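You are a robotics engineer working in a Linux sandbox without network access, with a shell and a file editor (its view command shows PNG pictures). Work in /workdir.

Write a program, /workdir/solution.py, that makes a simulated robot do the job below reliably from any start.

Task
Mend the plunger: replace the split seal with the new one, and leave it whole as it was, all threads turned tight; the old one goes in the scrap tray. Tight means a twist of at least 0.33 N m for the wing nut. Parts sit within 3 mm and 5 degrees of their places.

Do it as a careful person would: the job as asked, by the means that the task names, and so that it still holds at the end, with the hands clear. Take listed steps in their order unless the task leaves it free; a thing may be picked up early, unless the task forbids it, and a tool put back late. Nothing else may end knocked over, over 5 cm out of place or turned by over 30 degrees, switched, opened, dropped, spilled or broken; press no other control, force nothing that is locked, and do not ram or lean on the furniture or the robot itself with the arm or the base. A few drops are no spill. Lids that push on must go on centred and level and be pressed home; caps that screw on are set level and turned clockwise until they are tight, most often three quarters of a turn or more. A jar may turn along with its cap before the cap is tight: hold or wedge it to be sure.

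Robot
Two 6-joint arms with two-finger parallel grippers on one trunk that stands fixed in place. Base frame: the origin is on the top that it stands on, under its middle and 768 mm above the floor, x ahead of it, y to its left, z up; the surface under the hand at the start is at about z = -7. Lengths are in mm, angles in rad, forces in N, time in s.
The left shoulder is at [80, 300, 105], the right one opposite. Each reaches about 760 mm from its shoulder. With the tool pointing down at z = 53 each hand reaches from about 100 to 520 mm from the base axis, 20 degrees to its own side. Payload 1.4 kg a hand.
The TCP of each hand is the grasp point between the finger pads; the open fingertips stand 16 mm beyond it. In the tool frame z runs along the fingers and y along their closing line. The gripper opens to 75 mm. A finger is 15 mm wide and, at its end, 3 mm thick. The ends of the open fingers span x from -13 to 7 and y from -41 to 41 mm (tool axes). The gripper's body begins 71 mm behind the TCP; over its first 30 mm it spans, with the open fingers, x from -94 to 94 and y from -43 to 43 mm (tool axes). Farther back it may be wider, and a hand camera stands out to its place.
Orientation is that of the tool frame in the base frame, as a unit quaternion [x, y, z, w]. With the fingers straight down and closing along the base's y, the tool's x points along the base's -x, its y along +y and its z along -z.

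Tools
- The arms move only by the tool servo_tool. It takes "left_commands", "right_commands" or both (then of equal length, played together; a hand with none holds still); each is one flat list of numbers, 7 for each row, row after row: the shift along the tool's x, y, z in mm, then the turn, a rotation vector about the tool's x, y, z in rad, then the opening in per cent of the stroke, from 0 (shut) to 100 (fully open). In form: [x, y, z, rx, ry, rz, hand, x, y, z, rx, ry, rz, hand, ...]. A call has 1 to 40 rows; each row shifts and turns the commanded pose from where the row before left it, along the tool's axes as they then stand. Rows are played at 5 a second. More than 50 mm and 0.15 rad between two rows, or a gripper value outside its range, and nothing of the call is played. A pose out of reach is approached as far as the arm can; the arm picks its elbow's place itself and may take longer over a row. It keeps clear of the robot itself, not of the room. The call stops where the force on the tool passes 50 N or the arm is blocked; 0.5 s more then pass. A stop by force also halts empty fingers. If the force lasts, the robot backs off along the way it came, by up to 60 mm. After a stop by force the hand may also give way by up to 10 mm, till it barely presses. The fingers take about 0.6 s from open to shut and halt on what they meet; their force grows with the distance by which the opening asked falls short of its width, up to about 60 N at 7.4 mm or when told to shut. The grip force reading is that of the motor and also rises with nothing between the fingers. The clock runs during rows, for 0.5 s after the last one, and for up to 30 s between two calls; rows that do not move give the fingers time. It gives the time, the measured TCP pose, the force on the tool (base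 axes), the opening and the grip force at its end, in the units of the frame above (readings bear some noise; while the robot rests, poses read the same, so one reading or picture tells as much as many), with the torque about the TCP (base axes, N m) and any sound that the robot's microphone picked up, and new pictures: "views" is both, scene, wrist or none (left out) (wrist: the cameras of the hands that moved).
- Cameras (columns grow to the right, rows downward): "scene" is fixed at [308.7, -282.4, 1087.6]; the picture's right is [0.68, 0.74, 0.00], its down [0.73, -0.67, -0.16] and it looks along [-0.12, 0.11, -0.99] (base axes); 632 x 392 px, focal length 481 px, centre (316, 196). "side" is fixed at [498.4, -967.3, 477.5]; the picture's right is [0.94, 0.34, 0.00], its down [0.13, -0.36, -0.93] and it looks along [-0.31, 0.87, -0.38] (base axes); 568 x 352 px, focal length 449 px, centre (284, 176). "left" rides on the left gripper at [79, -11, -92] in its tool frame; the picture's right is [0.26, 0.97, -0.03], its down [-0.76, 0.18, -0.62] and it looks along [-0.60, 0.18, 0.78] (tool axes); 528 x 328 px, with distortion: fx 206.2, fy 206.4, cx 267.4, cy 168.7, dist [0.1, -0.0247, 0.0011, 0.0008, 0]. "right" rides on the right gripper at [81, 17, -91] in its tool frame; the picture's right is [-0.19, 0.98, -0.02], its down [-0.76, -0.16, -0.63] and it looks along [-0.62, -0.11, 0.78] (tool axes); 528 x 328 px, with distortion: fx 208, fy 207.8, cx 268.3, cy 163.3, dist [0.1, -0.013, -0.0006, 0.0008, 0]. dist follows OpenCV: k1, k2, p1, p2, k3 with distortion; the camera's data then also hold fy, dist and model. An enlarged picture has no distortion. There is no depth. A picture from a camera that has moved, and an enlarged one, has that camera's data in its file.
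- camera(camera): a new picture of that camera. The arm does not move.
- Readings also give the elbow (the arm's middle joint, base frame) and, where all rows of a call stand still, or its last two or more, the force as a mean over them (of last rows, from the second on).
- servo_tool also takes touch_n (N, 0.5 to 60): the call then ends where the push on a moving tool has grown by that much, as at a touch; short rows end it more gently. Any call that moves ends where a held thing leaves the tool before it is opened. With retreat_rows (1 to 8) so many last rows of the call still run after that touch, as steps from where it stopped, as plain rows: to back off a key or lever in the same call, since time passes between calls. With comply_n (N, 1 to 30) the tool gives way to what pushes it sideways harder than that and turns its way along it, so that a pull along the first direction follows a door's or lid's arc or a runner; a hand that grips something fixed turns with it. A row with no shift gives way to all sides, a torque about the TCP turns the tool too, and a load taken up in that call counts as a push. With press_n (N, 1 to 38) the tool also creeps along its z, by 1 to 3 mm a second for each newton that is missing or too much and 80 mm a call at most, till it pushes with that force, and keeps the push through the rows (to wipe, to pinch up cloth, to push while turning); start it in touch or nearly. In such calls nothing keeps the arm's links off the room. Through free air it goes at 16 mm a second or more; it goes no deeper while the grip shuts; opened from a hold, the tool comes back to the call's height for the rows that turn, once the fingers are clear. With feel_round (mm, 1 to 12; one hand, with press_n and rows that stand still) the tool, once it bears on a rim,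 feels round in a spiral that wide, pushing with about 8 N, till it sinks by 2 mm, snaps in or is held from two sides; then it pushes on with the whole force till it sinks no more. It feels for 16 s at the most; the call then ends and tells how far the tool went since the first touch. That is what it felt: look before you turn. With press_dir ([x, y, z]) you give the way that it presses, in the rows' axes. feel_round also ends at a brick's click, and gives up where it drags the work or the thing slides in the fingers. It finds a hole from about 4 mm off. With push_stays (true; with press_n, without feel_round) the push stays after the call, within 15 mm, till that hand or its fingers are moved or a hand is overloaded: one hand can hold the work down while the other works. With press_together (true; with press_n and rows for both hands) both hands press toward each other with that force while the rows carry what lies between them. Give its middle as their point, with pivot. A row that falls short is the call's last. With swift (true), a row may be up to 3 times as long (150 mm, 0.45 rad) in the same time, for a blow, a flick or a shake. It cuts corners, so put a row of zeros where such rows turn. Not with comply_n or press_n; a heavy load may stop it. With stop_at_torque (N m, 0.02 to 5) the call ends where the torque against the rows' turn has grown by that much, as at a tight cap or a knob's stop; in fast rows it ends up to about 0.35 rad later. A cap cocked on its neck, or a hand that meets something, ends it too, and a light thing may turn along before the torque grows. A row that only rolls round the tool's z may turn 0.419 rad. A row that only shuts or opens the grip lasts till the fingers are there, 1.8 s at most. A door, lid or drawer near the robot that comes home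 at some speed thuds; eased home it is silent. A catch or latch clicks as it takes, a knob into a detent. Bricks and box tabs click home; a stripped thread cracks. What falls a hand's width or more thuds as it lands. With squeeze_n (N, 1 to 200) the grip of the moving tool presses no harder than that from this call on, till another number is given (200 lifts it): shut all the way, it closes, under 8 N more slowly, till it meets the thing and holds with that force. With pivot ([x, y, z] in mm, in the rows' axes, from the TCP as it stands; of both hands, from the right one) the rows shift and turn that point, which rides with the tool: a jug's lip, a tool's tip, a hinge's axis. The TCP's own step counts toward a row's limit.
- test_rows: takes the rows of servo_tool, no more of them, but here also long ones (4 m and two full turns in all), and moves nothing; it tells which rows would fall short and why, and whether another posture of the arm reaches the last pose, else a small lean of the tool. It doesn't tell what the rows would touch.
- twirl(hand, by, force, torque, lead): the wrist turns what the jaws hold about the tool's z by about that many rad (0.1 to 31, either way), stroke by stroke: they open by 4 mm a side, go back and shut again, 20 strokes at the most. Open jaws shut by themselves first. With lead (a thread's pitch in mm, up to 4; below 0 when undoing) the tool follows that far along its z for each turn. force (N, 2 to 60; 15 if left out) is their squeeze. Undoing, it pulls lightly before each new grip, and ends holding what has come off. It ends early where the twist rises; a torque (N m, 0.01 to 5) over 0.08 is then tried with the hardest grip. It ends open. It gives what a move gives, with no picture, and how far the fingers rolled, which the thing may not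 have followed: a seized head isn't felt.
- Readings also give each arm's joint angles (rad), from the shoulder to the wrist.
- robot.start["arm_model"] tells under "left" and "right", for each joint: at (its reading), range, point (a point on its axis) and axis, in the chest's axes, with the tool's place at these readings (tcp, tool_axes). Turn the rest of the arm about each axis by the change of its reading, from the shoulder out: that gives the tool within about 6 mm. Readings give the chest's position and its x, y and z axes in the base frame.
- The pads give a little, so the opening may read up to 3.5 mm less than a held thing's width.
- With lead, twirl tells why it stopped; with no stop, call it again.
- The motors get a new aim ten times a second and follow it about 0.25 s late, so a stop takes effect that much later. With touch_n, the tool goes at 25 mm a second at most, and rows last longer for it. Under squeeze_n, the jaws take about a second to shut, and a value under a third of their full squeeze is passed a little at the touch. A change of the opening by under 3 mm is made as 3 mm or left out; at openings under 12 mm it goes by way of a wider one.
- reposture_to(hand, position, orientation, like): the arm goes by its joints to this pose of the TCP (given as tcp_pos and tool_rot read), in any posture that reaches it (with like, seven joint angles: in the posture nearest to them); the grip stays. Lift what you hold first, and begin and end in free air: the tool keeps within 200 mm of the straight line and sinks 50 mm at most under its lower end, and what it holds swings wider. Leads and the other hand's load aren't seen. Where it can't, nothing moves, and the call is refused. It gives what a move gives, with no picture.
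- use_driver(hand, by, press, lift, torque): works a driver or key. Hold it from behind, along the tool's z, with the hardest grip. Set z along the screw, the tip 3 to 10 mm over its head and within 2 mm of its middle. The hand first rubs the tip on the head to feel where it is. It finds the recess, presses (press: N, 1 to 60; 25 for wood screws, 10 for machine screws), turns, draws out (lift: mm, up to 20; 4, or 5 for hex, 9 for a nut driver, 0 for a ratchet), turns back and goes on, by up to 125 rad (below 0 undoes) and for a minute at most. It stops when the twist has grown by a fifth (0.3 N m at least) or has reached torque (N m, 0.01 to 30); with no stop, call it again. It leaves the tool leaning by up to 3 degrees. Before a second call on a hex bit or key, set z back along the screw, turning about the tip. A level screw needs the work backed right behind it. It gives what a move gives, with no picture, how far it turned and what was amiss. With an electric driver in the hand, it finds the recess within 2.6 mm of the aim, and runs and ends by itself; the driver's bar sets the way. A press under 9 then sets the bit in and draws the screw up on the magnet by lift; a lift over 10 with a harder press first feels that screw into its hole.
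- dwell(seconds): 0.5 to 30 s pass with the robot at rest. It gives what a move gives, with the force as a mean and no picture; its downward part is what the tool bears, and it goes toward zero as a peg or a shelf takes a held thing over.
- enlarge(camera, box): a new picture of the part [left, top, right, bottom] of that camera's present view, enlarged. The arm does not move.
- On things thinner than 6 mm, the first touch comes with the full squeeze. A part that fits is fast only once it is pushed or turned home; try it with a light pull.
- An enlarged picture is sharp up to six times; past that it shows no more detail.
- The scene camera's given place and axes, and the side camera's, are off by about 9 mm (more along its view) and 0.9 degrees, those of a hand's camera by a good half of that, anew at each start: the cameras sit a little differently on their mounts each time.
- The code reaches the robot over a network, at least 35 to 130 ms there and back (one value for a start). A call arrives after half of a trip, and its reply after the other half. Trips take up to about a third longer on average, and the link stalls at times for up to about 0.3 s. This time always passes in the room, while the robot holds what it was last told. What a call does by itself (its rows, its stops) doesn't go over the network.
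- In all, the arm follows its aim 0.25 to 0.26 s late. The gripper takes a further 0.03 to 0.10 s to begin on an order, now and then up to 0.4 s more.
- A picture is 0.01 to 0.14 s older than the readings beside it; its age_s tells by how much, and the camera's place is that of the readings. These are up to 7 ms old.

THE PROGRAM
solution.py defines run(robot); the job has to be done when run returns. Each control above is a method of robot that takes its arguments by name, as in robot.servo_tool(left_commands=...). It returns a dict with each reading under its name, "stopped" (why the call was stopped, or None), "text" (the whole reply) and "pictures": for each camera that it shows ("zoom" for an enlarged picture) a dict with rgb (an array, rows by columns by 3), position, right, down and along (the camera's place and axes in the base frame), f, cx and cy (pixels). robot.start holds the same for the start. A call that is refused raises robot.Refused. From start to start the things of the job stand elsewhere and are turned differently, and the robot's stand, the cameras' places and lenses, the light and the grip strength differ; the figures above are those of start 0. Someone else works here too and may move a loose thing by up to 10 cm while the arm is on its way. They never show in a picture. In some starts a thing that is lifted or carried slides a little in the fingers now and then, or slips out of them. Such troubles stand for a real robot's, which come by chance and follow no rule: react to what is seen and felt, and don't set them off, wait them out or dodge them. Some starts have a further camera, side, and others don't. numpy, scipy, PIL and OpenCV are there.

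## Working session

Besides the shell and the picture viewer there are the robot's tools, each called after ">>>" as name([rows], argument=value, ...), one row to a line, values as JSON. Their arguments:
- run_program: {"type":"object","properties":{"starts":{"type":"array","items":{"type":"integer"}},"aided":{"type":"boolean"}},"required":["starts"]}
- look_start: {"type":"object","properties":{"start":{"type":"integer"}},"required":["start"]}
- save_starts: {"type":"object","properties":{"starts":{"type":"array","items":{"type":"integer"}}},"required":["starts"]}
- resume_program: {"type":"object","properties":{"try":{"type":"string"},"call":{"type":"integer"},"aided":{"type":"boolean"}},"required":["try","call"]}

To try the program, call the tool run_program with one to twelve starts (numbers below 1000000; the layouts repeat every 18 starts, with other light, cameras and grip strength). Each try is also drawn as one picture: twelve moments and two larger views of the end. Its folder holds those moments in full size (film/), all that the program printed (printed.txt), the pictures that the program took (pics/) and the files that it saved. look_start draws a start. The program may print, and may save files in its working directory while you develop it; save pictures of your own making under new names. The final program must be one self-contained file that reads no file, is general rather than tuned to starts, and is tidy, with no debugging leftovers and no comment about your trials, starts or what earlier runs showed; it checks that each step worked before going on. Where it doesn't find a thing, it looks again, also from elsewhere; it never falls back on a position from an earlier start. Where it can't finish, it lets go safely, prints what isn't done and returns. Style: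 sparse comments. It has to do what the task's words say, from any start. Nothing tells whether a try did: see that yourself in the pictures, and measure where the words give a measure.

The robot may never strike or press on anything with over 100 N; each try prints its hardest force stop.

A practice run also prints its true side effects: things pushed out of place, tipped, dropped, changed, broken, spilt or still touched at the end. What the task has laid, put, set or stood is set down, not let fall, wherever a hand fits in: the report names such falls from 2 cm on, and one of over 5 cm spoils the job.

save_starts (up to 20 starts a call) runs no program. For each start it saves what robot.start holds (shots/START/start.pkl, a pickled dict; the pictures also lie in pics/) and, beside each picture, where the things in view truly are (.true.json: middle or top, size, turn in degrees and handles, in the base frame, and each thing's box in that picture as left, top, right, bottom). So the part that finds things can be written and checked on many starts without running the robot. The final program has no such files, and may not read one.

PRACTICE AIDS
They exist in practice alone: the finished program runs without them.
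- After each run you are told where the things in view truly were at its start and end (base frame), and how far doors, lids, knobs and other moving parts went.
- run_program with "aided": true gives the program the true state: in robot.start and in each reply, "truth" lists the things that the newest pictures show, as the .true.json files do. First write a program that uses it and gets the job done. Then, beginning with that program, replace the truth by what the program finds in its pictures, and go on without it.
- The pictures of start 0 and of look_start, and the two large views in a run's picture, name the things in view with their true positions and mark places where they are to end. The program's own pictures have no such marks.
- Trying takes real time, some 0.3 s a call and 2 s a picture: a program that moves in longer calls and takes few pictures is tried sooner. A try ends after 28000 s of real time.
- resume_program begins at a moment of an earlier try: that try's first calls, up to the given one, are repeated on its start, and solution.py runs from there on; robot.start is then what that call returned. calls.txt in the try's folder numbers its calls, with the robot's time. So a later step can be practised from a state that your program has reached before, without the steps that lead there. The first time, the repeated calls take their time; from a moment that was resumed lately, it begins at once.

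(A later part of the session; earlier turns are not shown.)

```bash
cd /workdir && cat src/a0_debug.py src/a_math.py src/b_edges.py src/c_shapes.py
```

```text
import pickle as _pk, os as _os, time as _time
_LOG=[]; _F=[]
def say(*a):
    if not _F: _F.append(open('log.txt','w'))
    import numpy as np
    np.set_printoptions(precision=2, suppress=True, linewidth=220)
    print(*a,file=_F[0],flush=True)
def six(g): return f"[{g[0]:.1f} {g[1]:.1f} {g[2]:.1f} | {g[3]/DEG:.1f} {g[4]/DEG:.1f} {g[5]/DEG:.1f}]"
def trace(a,n,o):
    import sys
    f=sys._getframe(1); names=[]
    while f and len(names)<2:
        if f.f_code.co_name not in('send','follow','move'): names.append(f.f_code.co_name)
        f=f.f_back
    r=a.reply; known=('time_s','left_','right_','chest','left joints','right joints','stopped')
    extra=' / '.join(l for l in r['text'].split('\n') if not l.startswith(known))
    say(f"   #{_CALLS[0]} t={r['time_s']:.0f} {'<'.join(names)} n={n} p={a.T[:3,3].round(1)} roll={a.roll(a.T)/DEG:.0f} err={six(gap(a.aim,a.read))} F={a.force} T={a.torque} w={a.width} g={r[a.side+'_grip_force']} {o or ''} {r['stopped'] or ''} {extra}")
_CALLS=[0]
class Spy:
    def __init__(s,r): s._r=r; s.start=r.start; s.Refused=r.Refused; s.truth={t['name']:t for t in r.start.get('truth',[])}
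    def __getattr__(s,k):
        f=getattr(s._r,k)
        def g(**kw):
            _CALLS[0]+=1; r=f(**kw)
            s.truth.update({t['name']:t for t in r.get('truth') or []})
            return r
        return g
def keep(tag,**kw):
    with open('keep.pkl','ab') as f: _pk.dump((tag,_CALLS[0],kw),f)
def draw(view,bodies=(),k=1,clouds=()):
    im=(255*(cv2.resize(view.rgb,None,fx=k,fy=k,interpolation=cv2.INTER_CUBIC)/255)**.75).astype(np.uint8)
    if bodies:
        e=Outline(view,bodies)
        for u,kind in zip(e.pixels,e.kinds): cv2.circle(im,tuple(np.rint(((u+.5)*k-.5)*16).astype(int).tolist()),12,[(0,255,0),(255,0,0),(0,120,255),(255,0,255)][kind],-1,cv2.LINE_AA,4)
    for P in clouds: cv2.polylines(im,[cv2.convexHull(np.rint(view.project(P)*k).astype(np.int32))],True,(0,255,255),1)
    return im
def shot(tag,view,bodies=(),clouds=()):
    _LOG.append(1); cv2.imwrite(f'v{len(_LOG):03d}_{_CALLS[0]}_{tag.replace(" ","")}.jpg',draw(view,bodies,1,clouds)[...,::-1],[cv2.IMWRITE_JPEG_QUALITY,90])
"""Mend the plunger: wing nut and follower off, split seal to the tray, new seal, follower and nut on."""

import itertools

import cv2
import numpy as np
from scipy.optimize import least_squares
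from scipy.spatial import ConvexHull
from scipy.spatial.transform import Rotation

X, Y, Z = np.eye(3)
DEG = np.pi / 180


class Trouble(Exception):
    """A step did not work."""


# ---------------------------------------------------------------- geometry

def unit(v):
    return v / (np.linalg.norm(v, axis=-1, keepdims=True) + 1e-12)


def norm(v):
    return float(np.linalg.norm(v))


def wrap(angle, period=2 * np.pi):
    return (angle + period / 2) % period - period / 2


def rot(v):
    return Rotation.from_rotvec(v).as_matrix()


def rotvec(R):
    return Rotation.from_matrix(R[:3, :3]).as_rotvec()


def pose(p=(0, 0, 0), R=np.eye(3)):
    T = np.tile(np.eye(4), np.shape(R)[:-2] + (1, 1))
    T[..., :3, :3], T[..., :3, 3] = R, p
    return T


def spin(angle):
    return pose(R=rot(Z * angle))


def about(p, turn):
    """The motion that turns by one or many rotation vectors about the point p."""
    return pose(p, rot(turn)) @ pose(-p)


def inv(T):
    return pose(-T[:3, :3].T @ T[:3, 3], T[:3, :3].T)


def apply(T, P):
    return np.asarray(P) @ T[:3, :3].T + T[:3, 3]


def nudge(T, d):
    """Shift T by d[:3] and turn it about its own origin by d[3:], both in the outer axes."""
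    d = np.r_[d, np.zeros(6 - len(d))]
    return pose(T[:3, 3] + d[:3], rot(d[3:]) @ T[:3, :3])


def gap(A, B):
    """The nudge that takes A to B."""
    return np.r_[B[:3, 3] - A[:3, 3], rotvec(B[:3, :3] @ A[:3, :3].T)]


def heading(T):
    return np.arctan2(T[1, 0], T[0, 0])


def slope(T):
    return np.arccos(np.clip(T[2, 2], -1, 1))


def swing(a, b):
    """The shortest rotation vector from direction a to direction b."""
    c = np.cross(a, b)
    return unit(c) * np.arctan2(norm(c), a @ b)


def levelled(T):
    return nudge(T, np.r_[0, 0, 0, swing(T[:3, 2], Z)])


def between(A, B, step, turn):
    """Poses along the straight way from A to B, B included."""
    d = gap(A, B)
    n = int(max(norm(d[:3]) / step, norm(d[3:]) / turn)) + 1
    return [nudge(A, d * (k + 1) / n) for k in range(n)]


def rings(*circles, count=12):
    """Points on circles about the z axis, each given as (radius, height)."""
    a = np.arange(count) * 2 * np.pi / count
    return np.vstack([np.c_[r * np.cos(a), r * np.sin(a), z + 0 * a] for r, z in circles])


def evolve(merit, crowd, rounds, tries=1500):
    """A seeded random search for the highest merit; returns the last crowd, best first, and its best merit."""
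    dice = np.random.default_rng(0)
    for _ in range(rounds):
        merits = merit(crowd)
        elite = crowd[np.argsort(-merits)[:50]]
        a, b, c = elite[dice.integers(50, size=(3, tries))]
        crowd = np.vstack([elite, a + (b - c) * dice.uniform(0.1, 0.9, (tries, 1))])
    return crowd, float(merits.max())


def scatter(x, count=4500):
    return x + np.random.default_rng(0).normal(size=(count, len(x))) * np.linspace(0.3, 1.4, count)[:, None]


# ---------------------------------------------------------------- shapes and their edges in pictures

UNSEEN = 0.35  # what an edge point out of sight scores
ANY, WARM, COOL, DARK = range(4)  # how the inner side of an outline differs from what lies behind it
CONTRAST = np.array([[0, 0, 0], [0, 0.9, 0.7], [0, -0.9, -0.7], [-1, 0, 0]], np.float32)


class Shape:
    """Edges to look for in pictures, and the solids that hide them."""

    def __init__(self):
        self.table = np.zeros((0, 14))
        self.drums, self.solids = [], []

    def add(self, P, along, face1, face2, kind, crease):
        columns = [np.broadcast_to(c, P.shape) for c in (P, along, face1, face2)]
        self.table = np.vstack([self.table, np.c_[np.hstack(columns), np.tile([kind, crease], (len(P), 1))]])

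    def lathe(self, profile, kind=ANY):
        """A solid about the z axis; profile lists (radius, height, edge points) anticlockwise."""
        corners = np.array(profile, float)[:, :2]
        sides = np.roll(corners, -1, 0) - corners
        faces = unit(sides[:, ::-1] * [1, -1])
        for k, (r, z, n) in enumerate(profile):
            a = np.linspace(0, 2 * np.pi, n, endpoint=False)
            out = np.c_[np.cos(a), np.sin(a), 0 * a]
            self.add(r * out + z * Z, np.cross(Z, out), *(f[0] * out + f[1] * Z for f in faces[[k - 1, k]]), kind, 1)
            if sides[k, 1] > 7 and (n or profile[k + 1][2]):
                self.drums.append((corners[k], sides[k], kind))
        section = cv2.fillPoly(np.zeros((600, 200), np.uint8), [np.rint(corners * 4 + [0, 4]).astype(np.int32)], 1)
        self.solids.append(lambda P: section[np.clip(P[..., 2] * 4 + 4.5, 0, 599).astype(int), np.minimum(
            np.hypot(P[..., 0], P[..., 1]) * 4 + 0.5, 199).astype(int)] > 0)
        return self

    def prism(self, foot, top, counts=(0, 0, 0), kind=ANY):
        """A convex solid between two anticlockwise polygons; counts are edge points for foot, top and sides."""
        foot, top = np.array(foot, float), np.array(top, float)
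        up = unit(np.cross(foot[1] - foot[0], foot[2] - foot[1]))
        faces = unit(np.cross(np.roll(foot, -1, 0) - foot, top - foot))
        for ring, cap, n in zip((foot, top), (-up, up), counts):
            for a, b, face in zip(ring, np.roll(ring, -1, 0), faces):
                self.add(np.linspace(a, b, n + 2)[1:-1], unit(b - a), cap, face, kind, 0)
        for k, (a, b) in enumerate(zip(foot, top)):
            self.add(np.linspace(a, b, counts[2] + 2)[1:-1], unit(b - a), faces[k - 1], faces[k], kind, 0)
        planes = np.vstack([faces, -up, up])
        levels = (planes * np.vstack([foot, foot[0], top[0]])).sum(1)
        self.solids.append(lambda P: (P @ planes.T < levels).all(-1))
        return self

    def edges(self, eye):
        """Points, tangents, outward directions, kinds, and which points face an eye at that place."""
        P, along, face1, face2, rest = np.split(self.table, [3, 6, 9, 12], axis=1)
        front1, front2 = (((eye - P) * face).sum(1) > 0 for face in (face1, face2))
        rim = front1 != front2
        parts = [(P, along, face1 + face2, np.where(rim, rest[:, 0], ANY), rim | (front1 & (rest[:, 1] > 0)))]
        for corner, side, kind in self.drums:
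            rz = np.linspace(corner, corner + side, 7)[1:-1]
            share = (corner[0] + side[0] / side[1] * (eye[2] - corner[1])) / (np.hypot(*eye[:2]) + 1e-9)
            for sign in (-1, 1):
                a = np.arctan2(eye[1], eye[0]) + sign * np.arccos(np.clip(share, -1, 1))
                out = np.tile([np.cos(a), np.sin(a), 0], (5, 1))
                parts.append((rz[:, :1] * out + rz[:, 1:] * Z, unit(side[0] * out + side[1] * Z), out,
                              np.full(5, kind), np.full(5, abs(share) < 0.9)))
        return [np.concatenate(column) for column in zip(*parts)]


class Body:
    def __init__(self, shape, T, scale=(1, 1, 1)):
        self.shape, self.out = shape, T @ np.diag([*scale, 1])
        self.back = np.linalg.inv(self.out)

    def edges(self, eye):
        P, along, outward, kinds, facing = self.shape.edges(apply(self.back, eye[:3, 3]))
        return apply(self.out, P), along @ self.out[:3, :3].T, outward @ self.out[:3, :3].T, kinds, facing

    def holds(self, P):
        local = apply(self.back, P)
        return np.any([inside(local) for inside in self.shape.solids], axis=0)


def in_sight(P, eye, bodies):
    steps = np.r_[1.2, np.arange(2.5, 60, 2), np.arange(62, 150, 4)]
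    march = P[:, None] + unit(eye[:3, 3] - P)[:, None] * steps[:, None]
    free = np.ones(len(P), bool)
    for body in bodies:
        if body.shape.solids:
            free[free] = ~body.holds(march[free]).any(1)
    return free


def camera_pose(picture):
    axes = np.array([picture[k] for k in ("right", "down", "along")]).T
    return pose(picture["position"], Rotation.from_matrix(axes).as_matrix())


class View:
    """An enlarged picture, which has no distortion; screens are bodies that may hide others in it."""

    def __init__(self, picture, eye, screens=()):
        self.eye, self.screens = eye, list(screens)
        self.f, self.centre = picture["f"], np.array([picture["cx"], picture["cy"]]) - 0.5
        self.rgb = np.ascontiguousarray(picture["rgb"], np.uint8)
        self.size = np.array(self.rgb.shape[1::-1])
        self.hidden = np.zeros(self.rgb.shape[:2], bool)
        r, g, b = cv2.split(np.log(cv2.GaussianBlur(self.rgb.astype(np.float32), (0, 0), 0.8) + 40))
        self.tones = cv2.merge([(r + g + b) / 3, r - g, (r + g) / 2 - b])

    def project(self, P):
        local = apply(inv(self.eye), P)
        return self.centre + self.f * local[..., :2] / np.maximum(local[..., 2:], 1)

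    def grain(self, P):
        """Millimetres a pixel at these points."""
        return apply(inv(self.eye), P)[..., 2] / self.f

    def on_level(self, pixels, z):
        flat = (np.asarray(pixels, float) - self.centre) / self.f
        rays = np.concatenate([flat, np.ones_like(flat[..., :1])], -1) @ self.eye[:3, :3].T
        return self.eye[:3, 3] + rays * (z - self.eye[2, 3]) / np.minimum(rays[..., 2:], -1e-3)

    def ground(self, z):
        return self.on_level(np.dstack(np.meshgrid(*map(np.arange, self.size))), z)

    def covered(self, clouds):
        """The pixels that the convex hulls of these point clouds cover."""
        mask = np.zeros(self.hidden.shape, np.uint8)
        for P in clouds:
            P = P[self.grain(P) * self.f > 10]
            if len(P):
                cv2.fillConvexPoly(mask, cv2.convexHull(np.rint(self.project(P)).astype(np.int32)), 1)
        return mask > 0

    def shows(self, pixels, margin=3):
        return ((pixels >= margin) & (pixels < self.size - margin)).all(-1)

    def sample(self, image, P):
        """An image of this view at a grid of points; zero where they are out of the picture."""
        return cv2.remap(image.astype(np.float32), self.project(P).astype(np.float32), None, cv2.INTER_LINEAR, borderValue=0)

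    def steps_across(self, edge, reach):
        """Offsets and strengths of the four clearest steps in tone along each normal of an outline."""
        offsets = np.arange(-reach - 2, reach + 3)
        line = edge.pixels[:, None] + offsets[:, None] * edge.normals[:, None]
        aside = (edge.normals[:, ::-1] * [-1, 1])[:, None]
        tones = sum(cv2.remap(self.tones, (line + k * aside).astype(np.float32), None, cv2.INTER_LINEAR,
                              borderMode=cv2.BORDER_REPLICATE) for k in (-2.4, -1.2, 0, 1.2, 2.4)) / 5
        fall = tones[:, :-2] - tones[:, 2:]
        rise = np.where(edge.kinds[:, None] == ANY, np.linalg.norm(fall, axis=2),
                        2 * (fall * CONTRAST[edge.kinds][:, None]).sum(2))
        before, here, after = rise[:, :-2], rise[:, 1:-1], rise[:, 2:]
        peaks = np.where((here >= before) & (here > after) & (here > 0.03), here, 0)
        exact = offsets[2:-2] + 0.5 * (after - before) / np.maximum(2 * here - before - after, 1e-6)
        best = np.argsort(-peaks, axis=1)[:, :4]
        return np.take_along_axis(exact, best, 1), np.take_along_axis(peaks, best, 1)

    def edge_maps(self, kinds, slack):
        """By kind and by sixteen directions, how clear such an edge lies within slack pixels; at half size."""
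        tones = cv2.GaussianBlur(self.tones, (0, 0), 0.7)
        gx, gy = (cv2.Sobel(tones, -1, k, 1 - k, scale=0.25)[::2, ::2] for k in (1, 0))
        disc = cv2.getStructuringElement(cv2.MORPH_ELLIPSE, (2 * int(round(slack / 2.5)) + 1,) * 2)
        maps = np.zeros((4, 16, *gx.shape[:2]), np.float32)
        for kind in set(kinds):
            if kind == ANY:
                xx, yy, xy = (gx * gx).sum(2), (gy * gy).sum(2), (gx * gy).sum(2)
                size, facing, period = np.sqrt(xx + yy), 0.5 * np.arctan2(2 * xy, xx - yy), np.pi
            else:
                u, v = -gx @ CONTRAST[kind], -gy @ CONTRAST[kind]
                size, facing, period = 2 * np.hypot(u, v), np.arctan2(v, u), 2 * np.pi
            clear = np.clip((size - 0.025) / 0.12, 0, 1)
            for k in range(16):
                near = clear * np.clip(1.3 - np.abs(wrap(facing - k * np.pi / 8, period)) / 0.4, 0, 1)
                maps[kind, k] = cv2.GaussianBlur(cv2.dilate(near.astype(np.float32), disc), (0, 0), slack / 4 + 0.3)
        maps[..., self.hidden[::2, ::2]] = UNSEEN
        return maps


class Outline:
    """The edge points of some bodies that a view shows."""

    def __init__(self, view, bodies):
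        P, along, outward, kinds, facing = map(np.concatenate, zip(*(body.edges(view.eye) for body in bodies)))
        pixels, grain = view.project(P), view.grain(P)
        index = np.flatnonzero(facing & view.shows(pixels) & (grain * view.f > 20))
        index = index[in_sight(P[index] + 0.4 * unit(outward[index]), view.eye, [*bodies, *view.screens])]
        along, outward = (view.project(P[index] + 0.1 * v[index]) - pixels[index] for v in (along, outward))
        normals = unit(along)[:, ::-1] * [-1, 1]
        self.normals = normals * np.where((normals * outward).sum(1) < 0, -1, 1)[:, None]
        self.sectors = np.rint(np.arctan2(self.normals[:, 1], self.normals[:, 0]) * 8 / np.pi).astype(int) % 16
        self.view, self.index, self.points, self.pixels = view, index, P[index], pixels[index]
        self.kinds, self.grain = kinds[index].astype(int), grain[index]

    def share_met(self, within=0.5):
        """The share of the points that have an edge within so many millimetres."""
        if len(self.index) < 12:
            return 0.0
        width = np.maximum(within / self.grain, 1.2)
        offsets, strength = self.view.steps_across(self, int(width.max()) + 2)
        return float(((np.abs(offsets) < width[:, None]) & (strength > 0.045)).any(1).mean())


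def sweep(view, choices, reach, slack):
    """Slide each choice of bodies over the picture; lists (score, its number, its level shift), best first."""
    edges = [(k, edge) for k, edge in enumerate(Outline(view, bodies) for bodies in choices) if len(edge.index) > 12]
    if not edges:
        return []
    grain = np.median(edges[0][1].grain)
    n = int(reach / grain / 2) + 1
    maps = view.edge_maps(np.concatenate([edge.kinds for _, edge in edges]), slack / grain)
    maps = np.pad(maps, [(0, 0), (0, 0), (n, n), (n, n)], constant_values=UNSEEN)
    found = []
    for k, edge in edges:
        total = sum(maps[kind, sector, v:v + 2 * n + 1, u:u + 2 * n + 1]
                    for kind, sector, (u, v) in zip(edge.kinds, edge.sectors, np.rint(edge.pixels / 2).astype(int)))
        _, score, _, cell = cv2.minMaxLoc(total)
        middle = np.median(edge.points, axis=0)
        there = view.on_level(view.project(middle) + 2 * (np.array(cell) - n), middle[2])
        found.append((score / len(edge.index), k, there - middle))
    return sorted(found, key=lambda entry: -entry[0])


def outlines(views, build, spread, x):
    """The outlines of build(x), each with the slopes of its pixels against x, in units of the spread."""
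    bodies, shifted = build(x), [build(x + 1e-3 * step) for step in np.diag(spread)]
    found = []
    for view in views:
        edge = Outline(view, bodies)
        if len(edge.index) > 5:
            moved = [np.vstack([body.edges(view.eye)[0] for body in other])[edge.index] for other in shifted]
            found.append((edge, (view.project(moved) - edge.pixels) / 1e-3))
    return found


def search(view, build, spread, slacks=(5, 2.5, 1.2)):
    """A rough x for fit()."""
    spread = np.asarray(spread, float)
    x = np.zeros(len(spread))
    crowd = scatter(x)
    for slack in slacks:
        for edge, slopes in outlines([view], build, spread, x):
            maps = view.edge_maps(edge.kinds, slack / np.median(edge.grain))
            rows, columns = maps.shape[2:]
            pixels, slopes = edge.pixels.astype(np.float32), slopes.astype(np.float32)

            def merit(tried):
                steps = (tried - x / spread).astype(np.float32)
                u, v = ((pixels[:, k] + steps @ slopes[..., k] + 1).astype(np.int32) >> 1 for k in (0, 1))
                inside = (u >= 0) & (u < columns) & (v >= 0) & (v < rows)
                cells = ((edge.kinds * 16 + edge.sectors) * rows + v) * columns + u
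                return np.where(inside, maps.take(cells, mode="clip"), UNSEEN).mean(1) - 0.002 * (tried ** 2).sum(1)

            crowd, _ = evolve(merit, crowd, 4)
            x = crowd[0] * spread
    return x


def fit(views, build, spread, x, reaches=(1.6, 0.9, 0.5)):
    """Refine x, which lies about zero with the given spread, till the bodies build(x) lie on the pictures' edges."""
    spread, x = np.asarray(spread, float), np.array(x, float)
    for reach in reaches:
        parts = []
        for edge, slopes in outlines(views, build, spread, x):
            width = np.maximum(reach / edge.grain, 1.2 + min(reach, 2))
            parts.append(((slopes * edge.normals).sum(2).T, width, *edge.view.steps_across(edge, int(width.max()) + 2)))
        if not parts:
            break
        slopes, width, offsets, strength = map(np.concatenate, zip(*parts))
        strength = strength / (strength + 0.1)
        step, rows = np.zeros(len(x)), np.arange(len(width))
        for narrowing in (1, 1, 1, 0.8, 0.8, 0.6, 0.6, 0.6):
            misses = offsets - (slopes @ step)[:, None]
            trust = strength / (1 + (misses / (0.7 * narrowing * width[:, None])) ** 2) ** 2
            pick = trust.argmax(1)
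            weight = trust[rows, pick] / (0.7 * width) ** 2
            step = np.linalg.solve(slopes.T @ (slopes * weight[:, None]) + np.eye(len(x)),
                                   slopes.T @ (weight * offsets[rows, pick]) - x / spread)
        x += step * spread
    return x


def locate(views, build, spread, slacks=(5, 2.5, 1.2), within=0.5):
    """The x for which build(x) suits the views best, and the share of its edges that the first view bears out."""
    x = fit(views, build, spread, search(views[0], build, spread, slacks), within * np.array([3.2, 1.8, 1]))
    return x, Outline(views[0], build(x)).share_met(within)


# ---------------------------------------------------------------- the things, at a nominal size

OBLONG = np.array([[1, 1, 1], [-1, 1, 1], [-1, -1, 1], [1, -1, 1.0]])
TIP = 16.0
STROKE = 75.0
STUD_TOP = 109.0
PITCH = 1.5
# z, back, front and thickness, in tool axes
FINGER = [(-45.3, -50.3, 6.85, 21.4), (-11.1, -25.2, 6.5, 7.6), (2.6, -16.5, 6.5, 5.15), (15, -5.3, 6.75, 2.7),
          (TIP, -3.9, 6.3, 2.55)]
WING = np.array([(8, 0, 2), (16.7, 0, 4.7), (21.95, 0, 12.2), (21.3, 0, 16.1), (19.55, 0, 18.85), (13, 0, 19.05),
                 (8, 0, 9)])


def block(length, width, low, high):
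    return np.vstack([OBLONG * [length / 2, width / 2, z] for z in (low, high)])


def stand_shape():
    shape = Shape().prism(OBLONG * [68.85, 41.9, 1.7], OBLONG * [68.85, 41.9, 10.5], (24, 24, 0), WARM)
    head = apply(spin(90 * DEG), rings((6.15, 0), count=6))
    for bolt in OBLONG * [55.7, 28.85, 0]:
        shape.prism(bolt + head + 12 * Z, bolt + head + 15.3 * Z, (3, 3, 0), COOL)
    shape.prism(OBLONG * [31.6, 20.9, 11], OBLONG * [31.6, 20.9, 27.7], (8, 8, 0), COOL)
    return shape.lathe([(0, 28, 0), (10, 28, 0), (11, 41, 0), (25.2, 63, 0), (25.2, 66.2, 48), (23.5, 68, 0),
                        (8.5, 68, 0), (8.5, 83.6, 0), (5.4, 91.8, 0), (5.4, 108.1, 12), (4.65, STUD_TOP, 16),
                        (0, STUD_TOP, 0)])


def nut_shape():
    shape = Shape().lathe([(5.65, 0.35, 0), (10.2, 0.35, 24), (10.2, 10.7, 32), (9.5, 11.6, 0), (6.75, 11.6, 20),
                           (5.65, 10.35, 20)])
    for flip in ([1, 1, 1], [-1, -1, 1]):
        shape.prism((WING + 2.45 * Y) * flip, (WING - 2.45 * Y) * flip, (4, 4, 3))
    return shape


def finger_shape(side):
    shape = Shape()
    cuts = [np.array([[back, 0, z], [front, 0, z], [front, side * thick, z], [back, side * thick, z]])[::side]
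            for z, back, front, thick in FINGER]
    for foot, top, counts in zip(cuts, cuts[1:], [(0, 0, 12), (0, 0, 14), (0, 0, 12), (0, 4, 3)]):
        shape.prism(foot, top, counts, DARK)
    return shape


STAND = stand_shape()
NUT = nut_shape()
SEAL = Shape().lathe([(9.05, 0, 0), (26.7, 1.8, 40), (27.8, 16.1, 60), (25.3, 16.1, 60), (23.9, 3.45, 0),
                      (9.05, 3.45, 28)])
FOLLOWER = Shape().lathe([(9.1, 0, 0), (22.85, 0, 0), (22.85, 4.05, 60), (14.95, 6, 0), (14.95, 24.05, 40),
                          (14, 25.5, 0), (10.25, 25.5, 28), (9.1, 23.3, 28)])
FINGERS = {side: finger_shape(side) for side in (1, -1)}


def fingers(T, width):
    return [Body(shape, T @ pose(side * width / 2 * Y)) for side, shape in FINGERS.items()]
```

```bash
cd /workdir && cat src/d_arm.py src/e_bench.py src/g_moves.py
```

```text
# ---------------------------------------------------------------- the arms

JOINTS = [0, 1, 3, 4, 5, 6]
DOWN = np.diag([-1.0, 1, -1])
# balls (x, y, z, radius) in tool axes that cover a shut finger; the gripper's body and camera; the unrolled wrist
BLADE = [(x, thick / 2, min(z, TIP - thick / 2), thick / 2) for z, back, front, thick in FINGER
         for x in (back + thick / 2, front - thick / 2)] + [(-42, 5, -27, 7), (-70, 8, -48, 10), (-92, 8, -52, 8)]
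HAND = [(x, y, -86, 17) for x in (-80, -44, -8) for y in (-30, 30)] + [
    (84, 13, -97, 21), (84, -13, -97, 21), (35, 0, -112, 18), (-44, 0, -130, 42)]
WRIST = np.array([(-44, 0, -180, 38), (-112, 0, -183, 44), (-50, 0, -240, 50)])


class Chain:
    """The kinematics of one arm, for one posture or many."""

    def __init__(self, start, side):
        model, chest = start["arm_model"][side], np.array(start["chest position"])
        self.signs = np.array([model["axis"][0][2] if k in (0, 5, 6) else 1 for k in JOINTS])
        self.at = np.array(model["at"])[JOINTS] * self.signs
        self.limits = np.sort(np.array(model["range"])[JOINTS].T * self.signs, axis=0)
        self.points = np.array(model["point"])[JOINTS] + chest
        self.axes = unit(np.array(model["axis"])[JOINTS]) * self.signs[:, None]
        self.home = pose(model["tcp"] + chest, Rotation.from_matrix(np.array(model["tool_axes"]).T).as_matrix())
        self.foot = self.points[0] * [1, 1, 0]
        self.crosses = np.cross(np.eye(3), self.axes[:, None])

    def links(self, q):
        """How each link has moved from the model's posture."""
        angles = (q - self.at)[..., None, None]
        R = np.eye(3) + np.sin(angles) * self.crosses + (1 - np.cos(angles)) * (self.crosses @ self.crosses)
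        moves = pose(self.points - (R @ self.points[..., None])[..., 0], R)
        for k in range(1, 6):
            moves[..., k, :, :] = moves[..., k - 1, :, :] @ moves[..., k, :, :]
        return moves

    def tool(self, q):
        return self.links(q)[..., 5, :, :] @ self.home

    def bearing(self, p):
        return np.arctan2(p[..., 1] - self.foot[1], p[..., 0] - self.foot[0])

    def solve(self, T):
        """Joint angles for a tool pose, regardless of their limits; NaN where it is out of reach."""
        pitch_axis, side_axis, roll_axis = self.axes[3:]
        wrist = self.points[5] + roll_axis * ((self.points[4] - self.points[5]) @ roll_axis)
        corners = (np.vstack([self.points[1:4], wrist]) - self.foot) @ (np.cross(pitch_axis, Z) + 1j * Z)
        upper, fore, hand = np.diff(corners)
        motion = T @ inv(self.home)
        there = motion[..., :3, :3] @ wrist + motion[..., :3, 3]
        slew = self.bearing(there) - self.bearing(self.foot + np.cross(pitch_axis, Z))
        before = np.array([side_axis, pitch_axis, np.cross(side_axis, pitch_axis)])
        after = np.array([side_axis, np.cross(roll_axis, side_axis), roll_axis]).T
        R = before @ rot(-slew[..., None] * Z) @ motion[..., :3, :3] @ after
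        pitch, roll = np.arctan2(R[..., 0, 2], R[..., 2, 2]), np.arctan2(R[..., 1, 0], R[..., 1, 1])
        side = np.arcsin(pitch_axis @ roll_axis) - np.arcsin(np.clip(R[..., 1, 2], -1, 1))
        span = (np.linalg.norm((there - self.foot)[..., :2], axis=-1) + 1j * there[..., 2]
                - hand * np.exp(-1j * pitch) - corners[0])
        cosine = (abs(span) ** 2 - abs(upper) ** 2 - abs(fore) ** 2) / (2 * abs(upper * fore))
        elbow = np.arccos(np.where(abs(cosine) < 1, cosine, np.nan)) - np.angle(upper / fore)
        shoulder = np.angle((upper + fore * np.exp(-1j * np.nan_to_num(elbow))) / span)
        q = self.at + np.stack([slew, shoulder, elbow, pitch - shoulder - elbow, side, roll], -1)
        q[..., 5] = wrap(q[..., 5])
        return q


class Arm:
    """One arm, moved in true poses: its joints truly stand at their readings plus the offsets."""

    def __init__(self, robot, side):
        self.robot, self.side, self.chain = robot, side, Chain(robot.start, side)
        self.foot, self.offsets = self.chain.foot, np.zeros(6)
        self.take(robot.start)
        self.aim, self.opening = self.read, self.width
        self.mount = inv(self.read) @ camera_pose(robot.start["pictures"][side])

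    def take(self, reply):
        def get(name):
            return np.array(reply[f"{self.side}_{name}"], float)
        self.reply = reply
        self.read = pose(get("tcp_pos"), Rotation.from_quat(get("tool_rot")).as_matrix())
        self.q = self.chain.solve(self.read)
        if np.isnan(self.q).any():
            self.q = get("joint angles")[JOINTS] * self.chain.signs
        self.width, self.force, self.torque = float(get("width")), get("wrist_force"), get("torque")

    def true(self, q):
        return self.chain.tool(q + self.offsets)

    @property
    def T(self):
        return self.true(self.q)

    @property
    def goal(self):
        q = self.chain.solve(self.aim)
        return self.T if np.isnan(q).any() else self.true(q)

    def joints(self, T):
        return self.chain.solve(np.asarray(T)) - self.offsets

    def reaches(self, T):
        q, (low, high) = self.joints(T), self.chain.limits
        return ((q > low + [0.03, 0.03, 0.45, 0.03, 0.03, 0.03]) & (q < high - 0.03)).all(-1)

    def radius(self, p):
        return norm((p - self.foot)[:2])

    def upright(self, p, roll=0.0):
        """The tool pointing down with its tips at p, rolled from the line that leads away from the arm's foot."""
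        return pose(p + TIP * Z, rot(Z * (self.chain.bearing(p) + roll)) @ DOWN)

    def roll(self, T):
        return wrap(heading(levelled(T @ pose(R=DOWN))) - self.chain.bearing(T[:3, 3]))

    def eased(self, T):
        """T, leaning outwards about the fingertips as little as the arm needs."""
        tips = apply(T, TIP * Z)
        axis = unit(np.cross(tips - self.foot, Z))
        leaning = about(tips, np.arange(85)[:, None] * DEG * axis) @ T
        return leaning[self.reaches(leaning).argmax()]

    def balls(self, q, width, load=()):
        """Centres and radii of balls that cover the arm and the points that it carries, for each posture."""
        blades = [(x, side * (y + width / 2), z, r) for x, y, z, r in BLADE for side in (1, -1)]
        local, q = np.array(blades + HAND + [(*p, 0) for p in load]), np.atleast_2d(q)
        hand = [balls[:, :3] @ T[:, :3, :3].swapaxes(1, 2) + T[:, None, :3, 3]
                for balls, T in ((local, self.true(q)), (WRIST, self.true(q * [1, 1, 1, 1, 1, 0])))]
        moves = self.chain.links(q + self.offsets)
        joints = (moves[..., :3, :3] @ self.chain.points[..., None])[..., 0] + moves[..., :3, 3]
        limbs = [np.linspace(joints[:, k], joints[:, k + 1], 5, endpoint=False, axis=1) for k in (1, 2)]
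        return np.concatenate(hand + limbs, 1), np.r_[local[:, 3], WRIST[:, 3], np.full(5, 40), np.full(5, 50)]

    def rows(self, aims):
        """Rows for poses as the arm reads them, and the poses that the rounded rows lead to."""
        rows, ends = [], [self.aim]
        for aim in aims:
            step = inv(ends[-1]) @ aim
            shift, turn = step[:3, 3].round(1), rotvec(step).round(3)
            rows.append([*shift, *turn, np.clip(self.opening / STROKE * 100, 0, 100)])
            ends.append(ends[-1] @ pose(shift, rot(turn)))
        return {f"{self.side}_commands": np.ravel(rows).tolist()}, ends[-1]

    def hindrance(self, postures):
        """The robot's own objection to these postures, if it has one."""
        aims = self.chain.tool(np.clip(postures, *self.chain.limits + [[0.02], [-0.02]]))
        text = self.robot.test_rows(**self.rows(aims[::-1][::len(aims) // 40 + 1][::-1])[0])["text"]
        return text if "short" in text else None

    def send(self, aims, **options):
        """Play poses as the arm reads them. Returns why the arm did not get through, if it did not."""
        aims = [T for A, B in zip([self.aim, *aims], aims) for T in between(A, B, 45, 0.145)]
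        for k in range(0, len(aims), 40):
            commands, end = self.rows(aims[k:k + 40])
            self.take(self.robot.servo_tool(**commands, **options))
            self.aim = end
            trace(self, len(aims), options)  # DEBUG
            short = "out of reach" in self.reply["text"] and norm(gap(self.aim, self.read)[:3]) > 3
            if self.reply["stopped"] or short:
                self.aim = self.read
                return self.reply["stopped"] or "out of reach"
        return None

    def follow(self, poses, **options):
        postures, (low, high) = self.joints(poses), self.chain.limits
        if not ((postures > low - 0.2) & (postures < high + 0.2)).all():
            raise Trouble("the arm cannot reach")
        return self.send(self.chain.tool(np.clip(postures, low + 0.01, high - 0.01)), **options)

    def move(self, T, step=10.0, turn=0.12, **options):
        return self.follow([self.eased(way) for way in between(self.goal, T, step, turn)], **options)

    def resync(self, share=1.0):
        """In free air, count what sag and friction leave of the way as a lasting offset of the commands."""
        self.aim = nudge(self.aim, share * gap(self.aim, self.read) * [1, 1, 1, 0.5, 0.5, 0.5])

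    def settle(self, T, within=0.7):
        T = self.eased(T)
        self.move(T)
        taken = np.zeros(3)
        for _ in range(6):
            miss = gap(self.T, T)[:3]
            taken += miss
            if norm(miss * [1, 1, 0.7]) < within or norm(taken) > 9:
                break
            self.resync(0.8)
            self.move(T)
        return gap(self.T, T)[:3]

    def jaws(self, opening, **options):
        self.opening = opening
        self.send([self.aim] * 2, **options)


# ---------------------------------------------------------------- what is known about the bench

POST, HELD, LYING, LOST = "on the post", "in the hand", "lying loose", "lost"


class Solid:
    """A convex obstacle, padded by so many millimetres."""

    def __init__(self, name, corners, pad=0.0):
        self.name, self.corners, self.pad = name, corners, pad
        self.planes = np.unique(ConvexHull(corners).equations.round(4), axis=0)

    def distance(self, P):
        return (P @ self.planes[:, :3].T + self.planes[:, 3]).max(-1) - self.pad


class Part:
    """A loose part. T is its pose on the plunger, in the tool or on the bench, as its place says.

    Its foot sits at seat on the plunger; the fingertips take it at grip above its foot, where it is that wide.
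    It can lie on the bench at the tilts in rests."""

    def __init__(self, name, shape, hull, seat, grip, width, rests):
        self.name, self.shape, self.hull, self.rests = name, shape, hull, rests
        self.seat, self.grip, self.width, self.height = seat, grip, width, hull[:, 2].max()
        self.place, self.T = LOST, None

    def put(self, place, T):
        self.place, self.T = place, T


class Bench:
    def __init__(self, robot):
        self.arms = [Arm(robot, side) for side in ("right", "left")]
        self.arm = None
        self.W = self.tray = self.leaflet = None
        self.size, self.tray_size, self.level = np.ones(3), None, -4.0
        self.tall_things = []
        wings = [(WING + y * Y) * [x, 1, 1] for x in (-1, 1) for y in (-2.45, 2.45)]
        self.nut = Part("wing nut", NUT, np.vstack([rings((10.2, 0), (10.2, 11)), *wings]), 97, 1.8, 20.4,
                        (0, 90, 133, 180))
        self.follower = Part("follower", FOLLOWER, rings((22.9, 0), (22.9, 4), (15, 25.3)), 71.7, 14.5, 30, (0, 111, 180))
        self.old, self.new = (Part(name, SEAL, rings((26.6, 0), (27.8, 16.1)), 68, 3.5, 55.6, (0, 86, 180))
                              for name in ("split seal", "new seal"))
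        self.parts = [self.old, self.new, self.follower, self.nut]

    def at(self, place):
        return [part for part in self.parts if part.place == place]

    def seat(self, part):
        return pose(part.seat * self.size * Z)

    def pose(self, part):
        return (self.W if part.place == POST else self.arm.T if part.place == HELD else np.eye(4)) @ part.T

    def body(self, part, T):
        return Body(part.shape, T, self.size)

    def hull(self, part, T):
        return apply(T, part.hull * self.size)

    def middle(self, part, T):
        return apply(T, part.height / 2 * self.size * Z)

    def plunger(self, W, parts, taller=1.0):
        size = self.size * [1, 1, taller]
        return [Body(STAND, W, size)] + [Body(p.shape, W @ nudge(p.T, (taller - 1) * p.T[2, 3] * Z), size) for p in parts]

    def tray_corners(self):
        return apply(self.tray, block(*self.tray_size, 0, 28))

    def solids(self):
        """Everything that stands on the bench, the arms' moving links aside."""
        solids = [Solid("mast", rings((52, 0), (45, 75))),
                  Solid("mast", np.vstack([rings((28, 0)), rings((28, 600)) - 130 * X]))]
        for arm in self.arms:
            solids += [Solid("foot", arm.foot + block(76, 204, -10, 22) - 20 * np.sign(arm.foot) * Y),
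                       Solid("foot", arm.foot + rings((48, 0), (55, 150)))]
        if self.W is not None:
            crown = (23, 118) if self.nut.place == POST else (16, STUD_TOP)
            for corners in (block(138, 84, 0, 16), block(66, 56, 0, 30), rings((29, 0), (29, 85), crown)):
                solids.append(Solid("plunger", apply(self.W, corners * self.size)))
        if self.tray is not None:
            solids.append(Solid("tray", self.tray_corners()))
        if self.leaflet is not None:
            solids.append(Solid("leaflet", self.leaflet, 10))
        solids += [Solid("tall thing", corners, 10) for corners in self.tall_things]
        return solids + [Solid(part.name, self.hull(part, part.T)) for part in self.at(LYING)]


# ---------------------------------------------------------------- getting about

HIGH = 165.0  # fingertips this far above the bench pass over all low things


class Planner:
    def __init__(self, bench):
        self.bench = bench

    def gauge(self, arm, skip=()):
        """A function that tells for each posture how badly it crowds the things around."""
        bench = self.bench
        solids = [solid for solid in bench.solids() if solid.name not in skip]
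        load = [p for part in bench.at(HELD) if arm is bench.arm for p in bench.hull(part, part.T)]
        other = bench.arms[bench.arms[0] is arm]
        (others,), other_radii = other.balls(other.q, other.width)

        def crowding(postures):
            centres, radii = arm.balls(postures, max(arm.opening, arm.width), load)
            centres, radii = np.delete(centres, np.s_[-10:-5], 1), np.delete(radii, np.s_[-10:-5])
            gaps = [solid.distance(centres) for solid in solids] + [centres[..., 2] - bench.level + 4]
            gaps.append((np.linalg.norm(centres[:, :, None] - others[::2], axis=3) - other_radii[::2] - 25).min(2))
            gaps = (np.array(gaps) - radii).min(2)
            return sum(weight * np.maximum(margin - gaps, 0) ** 2 for margin, weight in ((45, 0.06), (18, 1), (4, 30))).sum(0)

        return crowding

    def choose(self, arm, options, rises=(0,), skip=()):
        """The best of some (pose, cost) that the arm can take, also raised by each of rises."""
        crowding, ranked = self.gauge(arm, skip), []
        for T, cost in options:
            poses = [arm.eased(nudge(T, rise * Z)) for rise in rises]
            if arm.reaches(poses).all():
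                lean = np.mean([norm(gap(T, eased)[3:]) for eased in poses]) / DEG
                ranked.append((cost + 25 * lean + crowding(arm.joints(poses)).max(), T, poses))
        for cost, T, poses in sorted(ranked, key=lambda entry: entry[0])[:20]:
            beyond = arm.eased(nudge(poses[0], 7 * unit((arm.foot - T[:3, 3]) * [1, 1, 0]) - 6 * Z))
            route = self.route(arm, poses[-1], HIGH, 260)
            if route is not None and not arm.hindrance([*route[::len(route) // 30 + 1], *arm.joints([*poses[::-1], beyond])]):
                say('choose', T[:3, 3], round(arm.roll(T) / DEG), round(cost), len(ranked))  # DEBUG
                return T
        raise Trouble("the place is out of the arm's reach")

    def route(self, arm, T, height, radius):
        """Postures that rise to a height, draw in to a radius, swing round and come down to T."""
        legs = []
        for end in (arm.goal, T):
            tips = apply(end, TIP * Z)
            top = nudge(end, max(self.bench.level + height - tips[2], 0) * Z)
            leg = [arm.eased(way) for way in (end, *between(end, top, 25, 1))]
            if arm.radius(tips) > radius:
                inner = arm.foot + (apply(top, TIP * Z) - arm.foot) * [radius / arm.radius(tips), radius / arm.radius(tips), 1]
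                leg.append(arm.eased(arm.upright(inner, np.clip(arm.roll(end), -1.7, 1.7))))
            legs.append(leg)
        corners = arm.joints(legs[0] + legs[1][::-1])
        if np.isnan(corners).any():
            return None
        steps = np.maximum(np.linalg.norm(np.diff(arm.true(corners)[:, :3, 3], axis=0), axis=1) / 22,
                           np.abs(np.diff(corners, axis=0)).max(1) / 0.1)
        return np.vstack([np.linspace(a, b, int(n) + 2)[1:] for a, b, n in zip(corners, corners[1:], steps) if n > 0.01]
                         + [corners[-1:]])

    def travel(self, arm, T, skip=(), least=0.0):
        """Take the arm to T by the clearest of a few routes."""
        T, crowding, ranked = arm.eased(T), self.gauge(arm, skip), []
        for height, radius in itertools.product({max(h, least) for h in (0, 50, 75, 105, 135, 155, 180, 220)},
                                                (1000, 330, 260, 190)):
            route = self.route(arm, T, height, radius)
            if route is not None:
                ranked.append((crowding(route).sum() + 6 * len(route), route))
        for cost, route in sorted(ranked, key=lambda entry: entry[0]):
            if not arm.hindrance(route):
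                say('travel', T[:3, 3], round(cost), len(route))  # DEBUG
                stop = arm.follow(arm.true(route))
                if stop:
                    raise Trouble(f"the arm was stopped on its way ({stop})")
                arm.resync(0.6)
                return
        raise Trouble("there is no way for the arm")

    def stand_aside(self, arm, places, eye, margin):
        """Move an arm from over these places, as seen from an eye, unless it is clear of them. True if it moved."""
        rays = unit(eye[:3, 3] - places)

        def cover(T):
            (centres,), radii = arm.balls(arm.joints(arm.eased(T)), arm.width)
            gaps = (np.linalg.norm(np.cross(centres[:, None] - places, rays), axis=2) - radii[:, None]).min(0)
            return np.clip(margin - gaps, 0, margin).mean() / margin

        now = cover(arm.T)
        poses = [arm.upright(arm.foot + [r * np.cos(a), r * np.sin(a), self.bench.level + HIGH])
                 for r in (200, 290) for a in np.arange(-90, 91, 10) * DEG]
        if now < 0.01 or min(map(cover, poses)) > 0.7 * now:
            return False
        options = [(T, 3000 * cover(T) / now + norm(gap(arm.T, T)[:3])) for T in poses]
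        self.travel(arm, self.choose(arm, options), least=HIGH)
        return True
```

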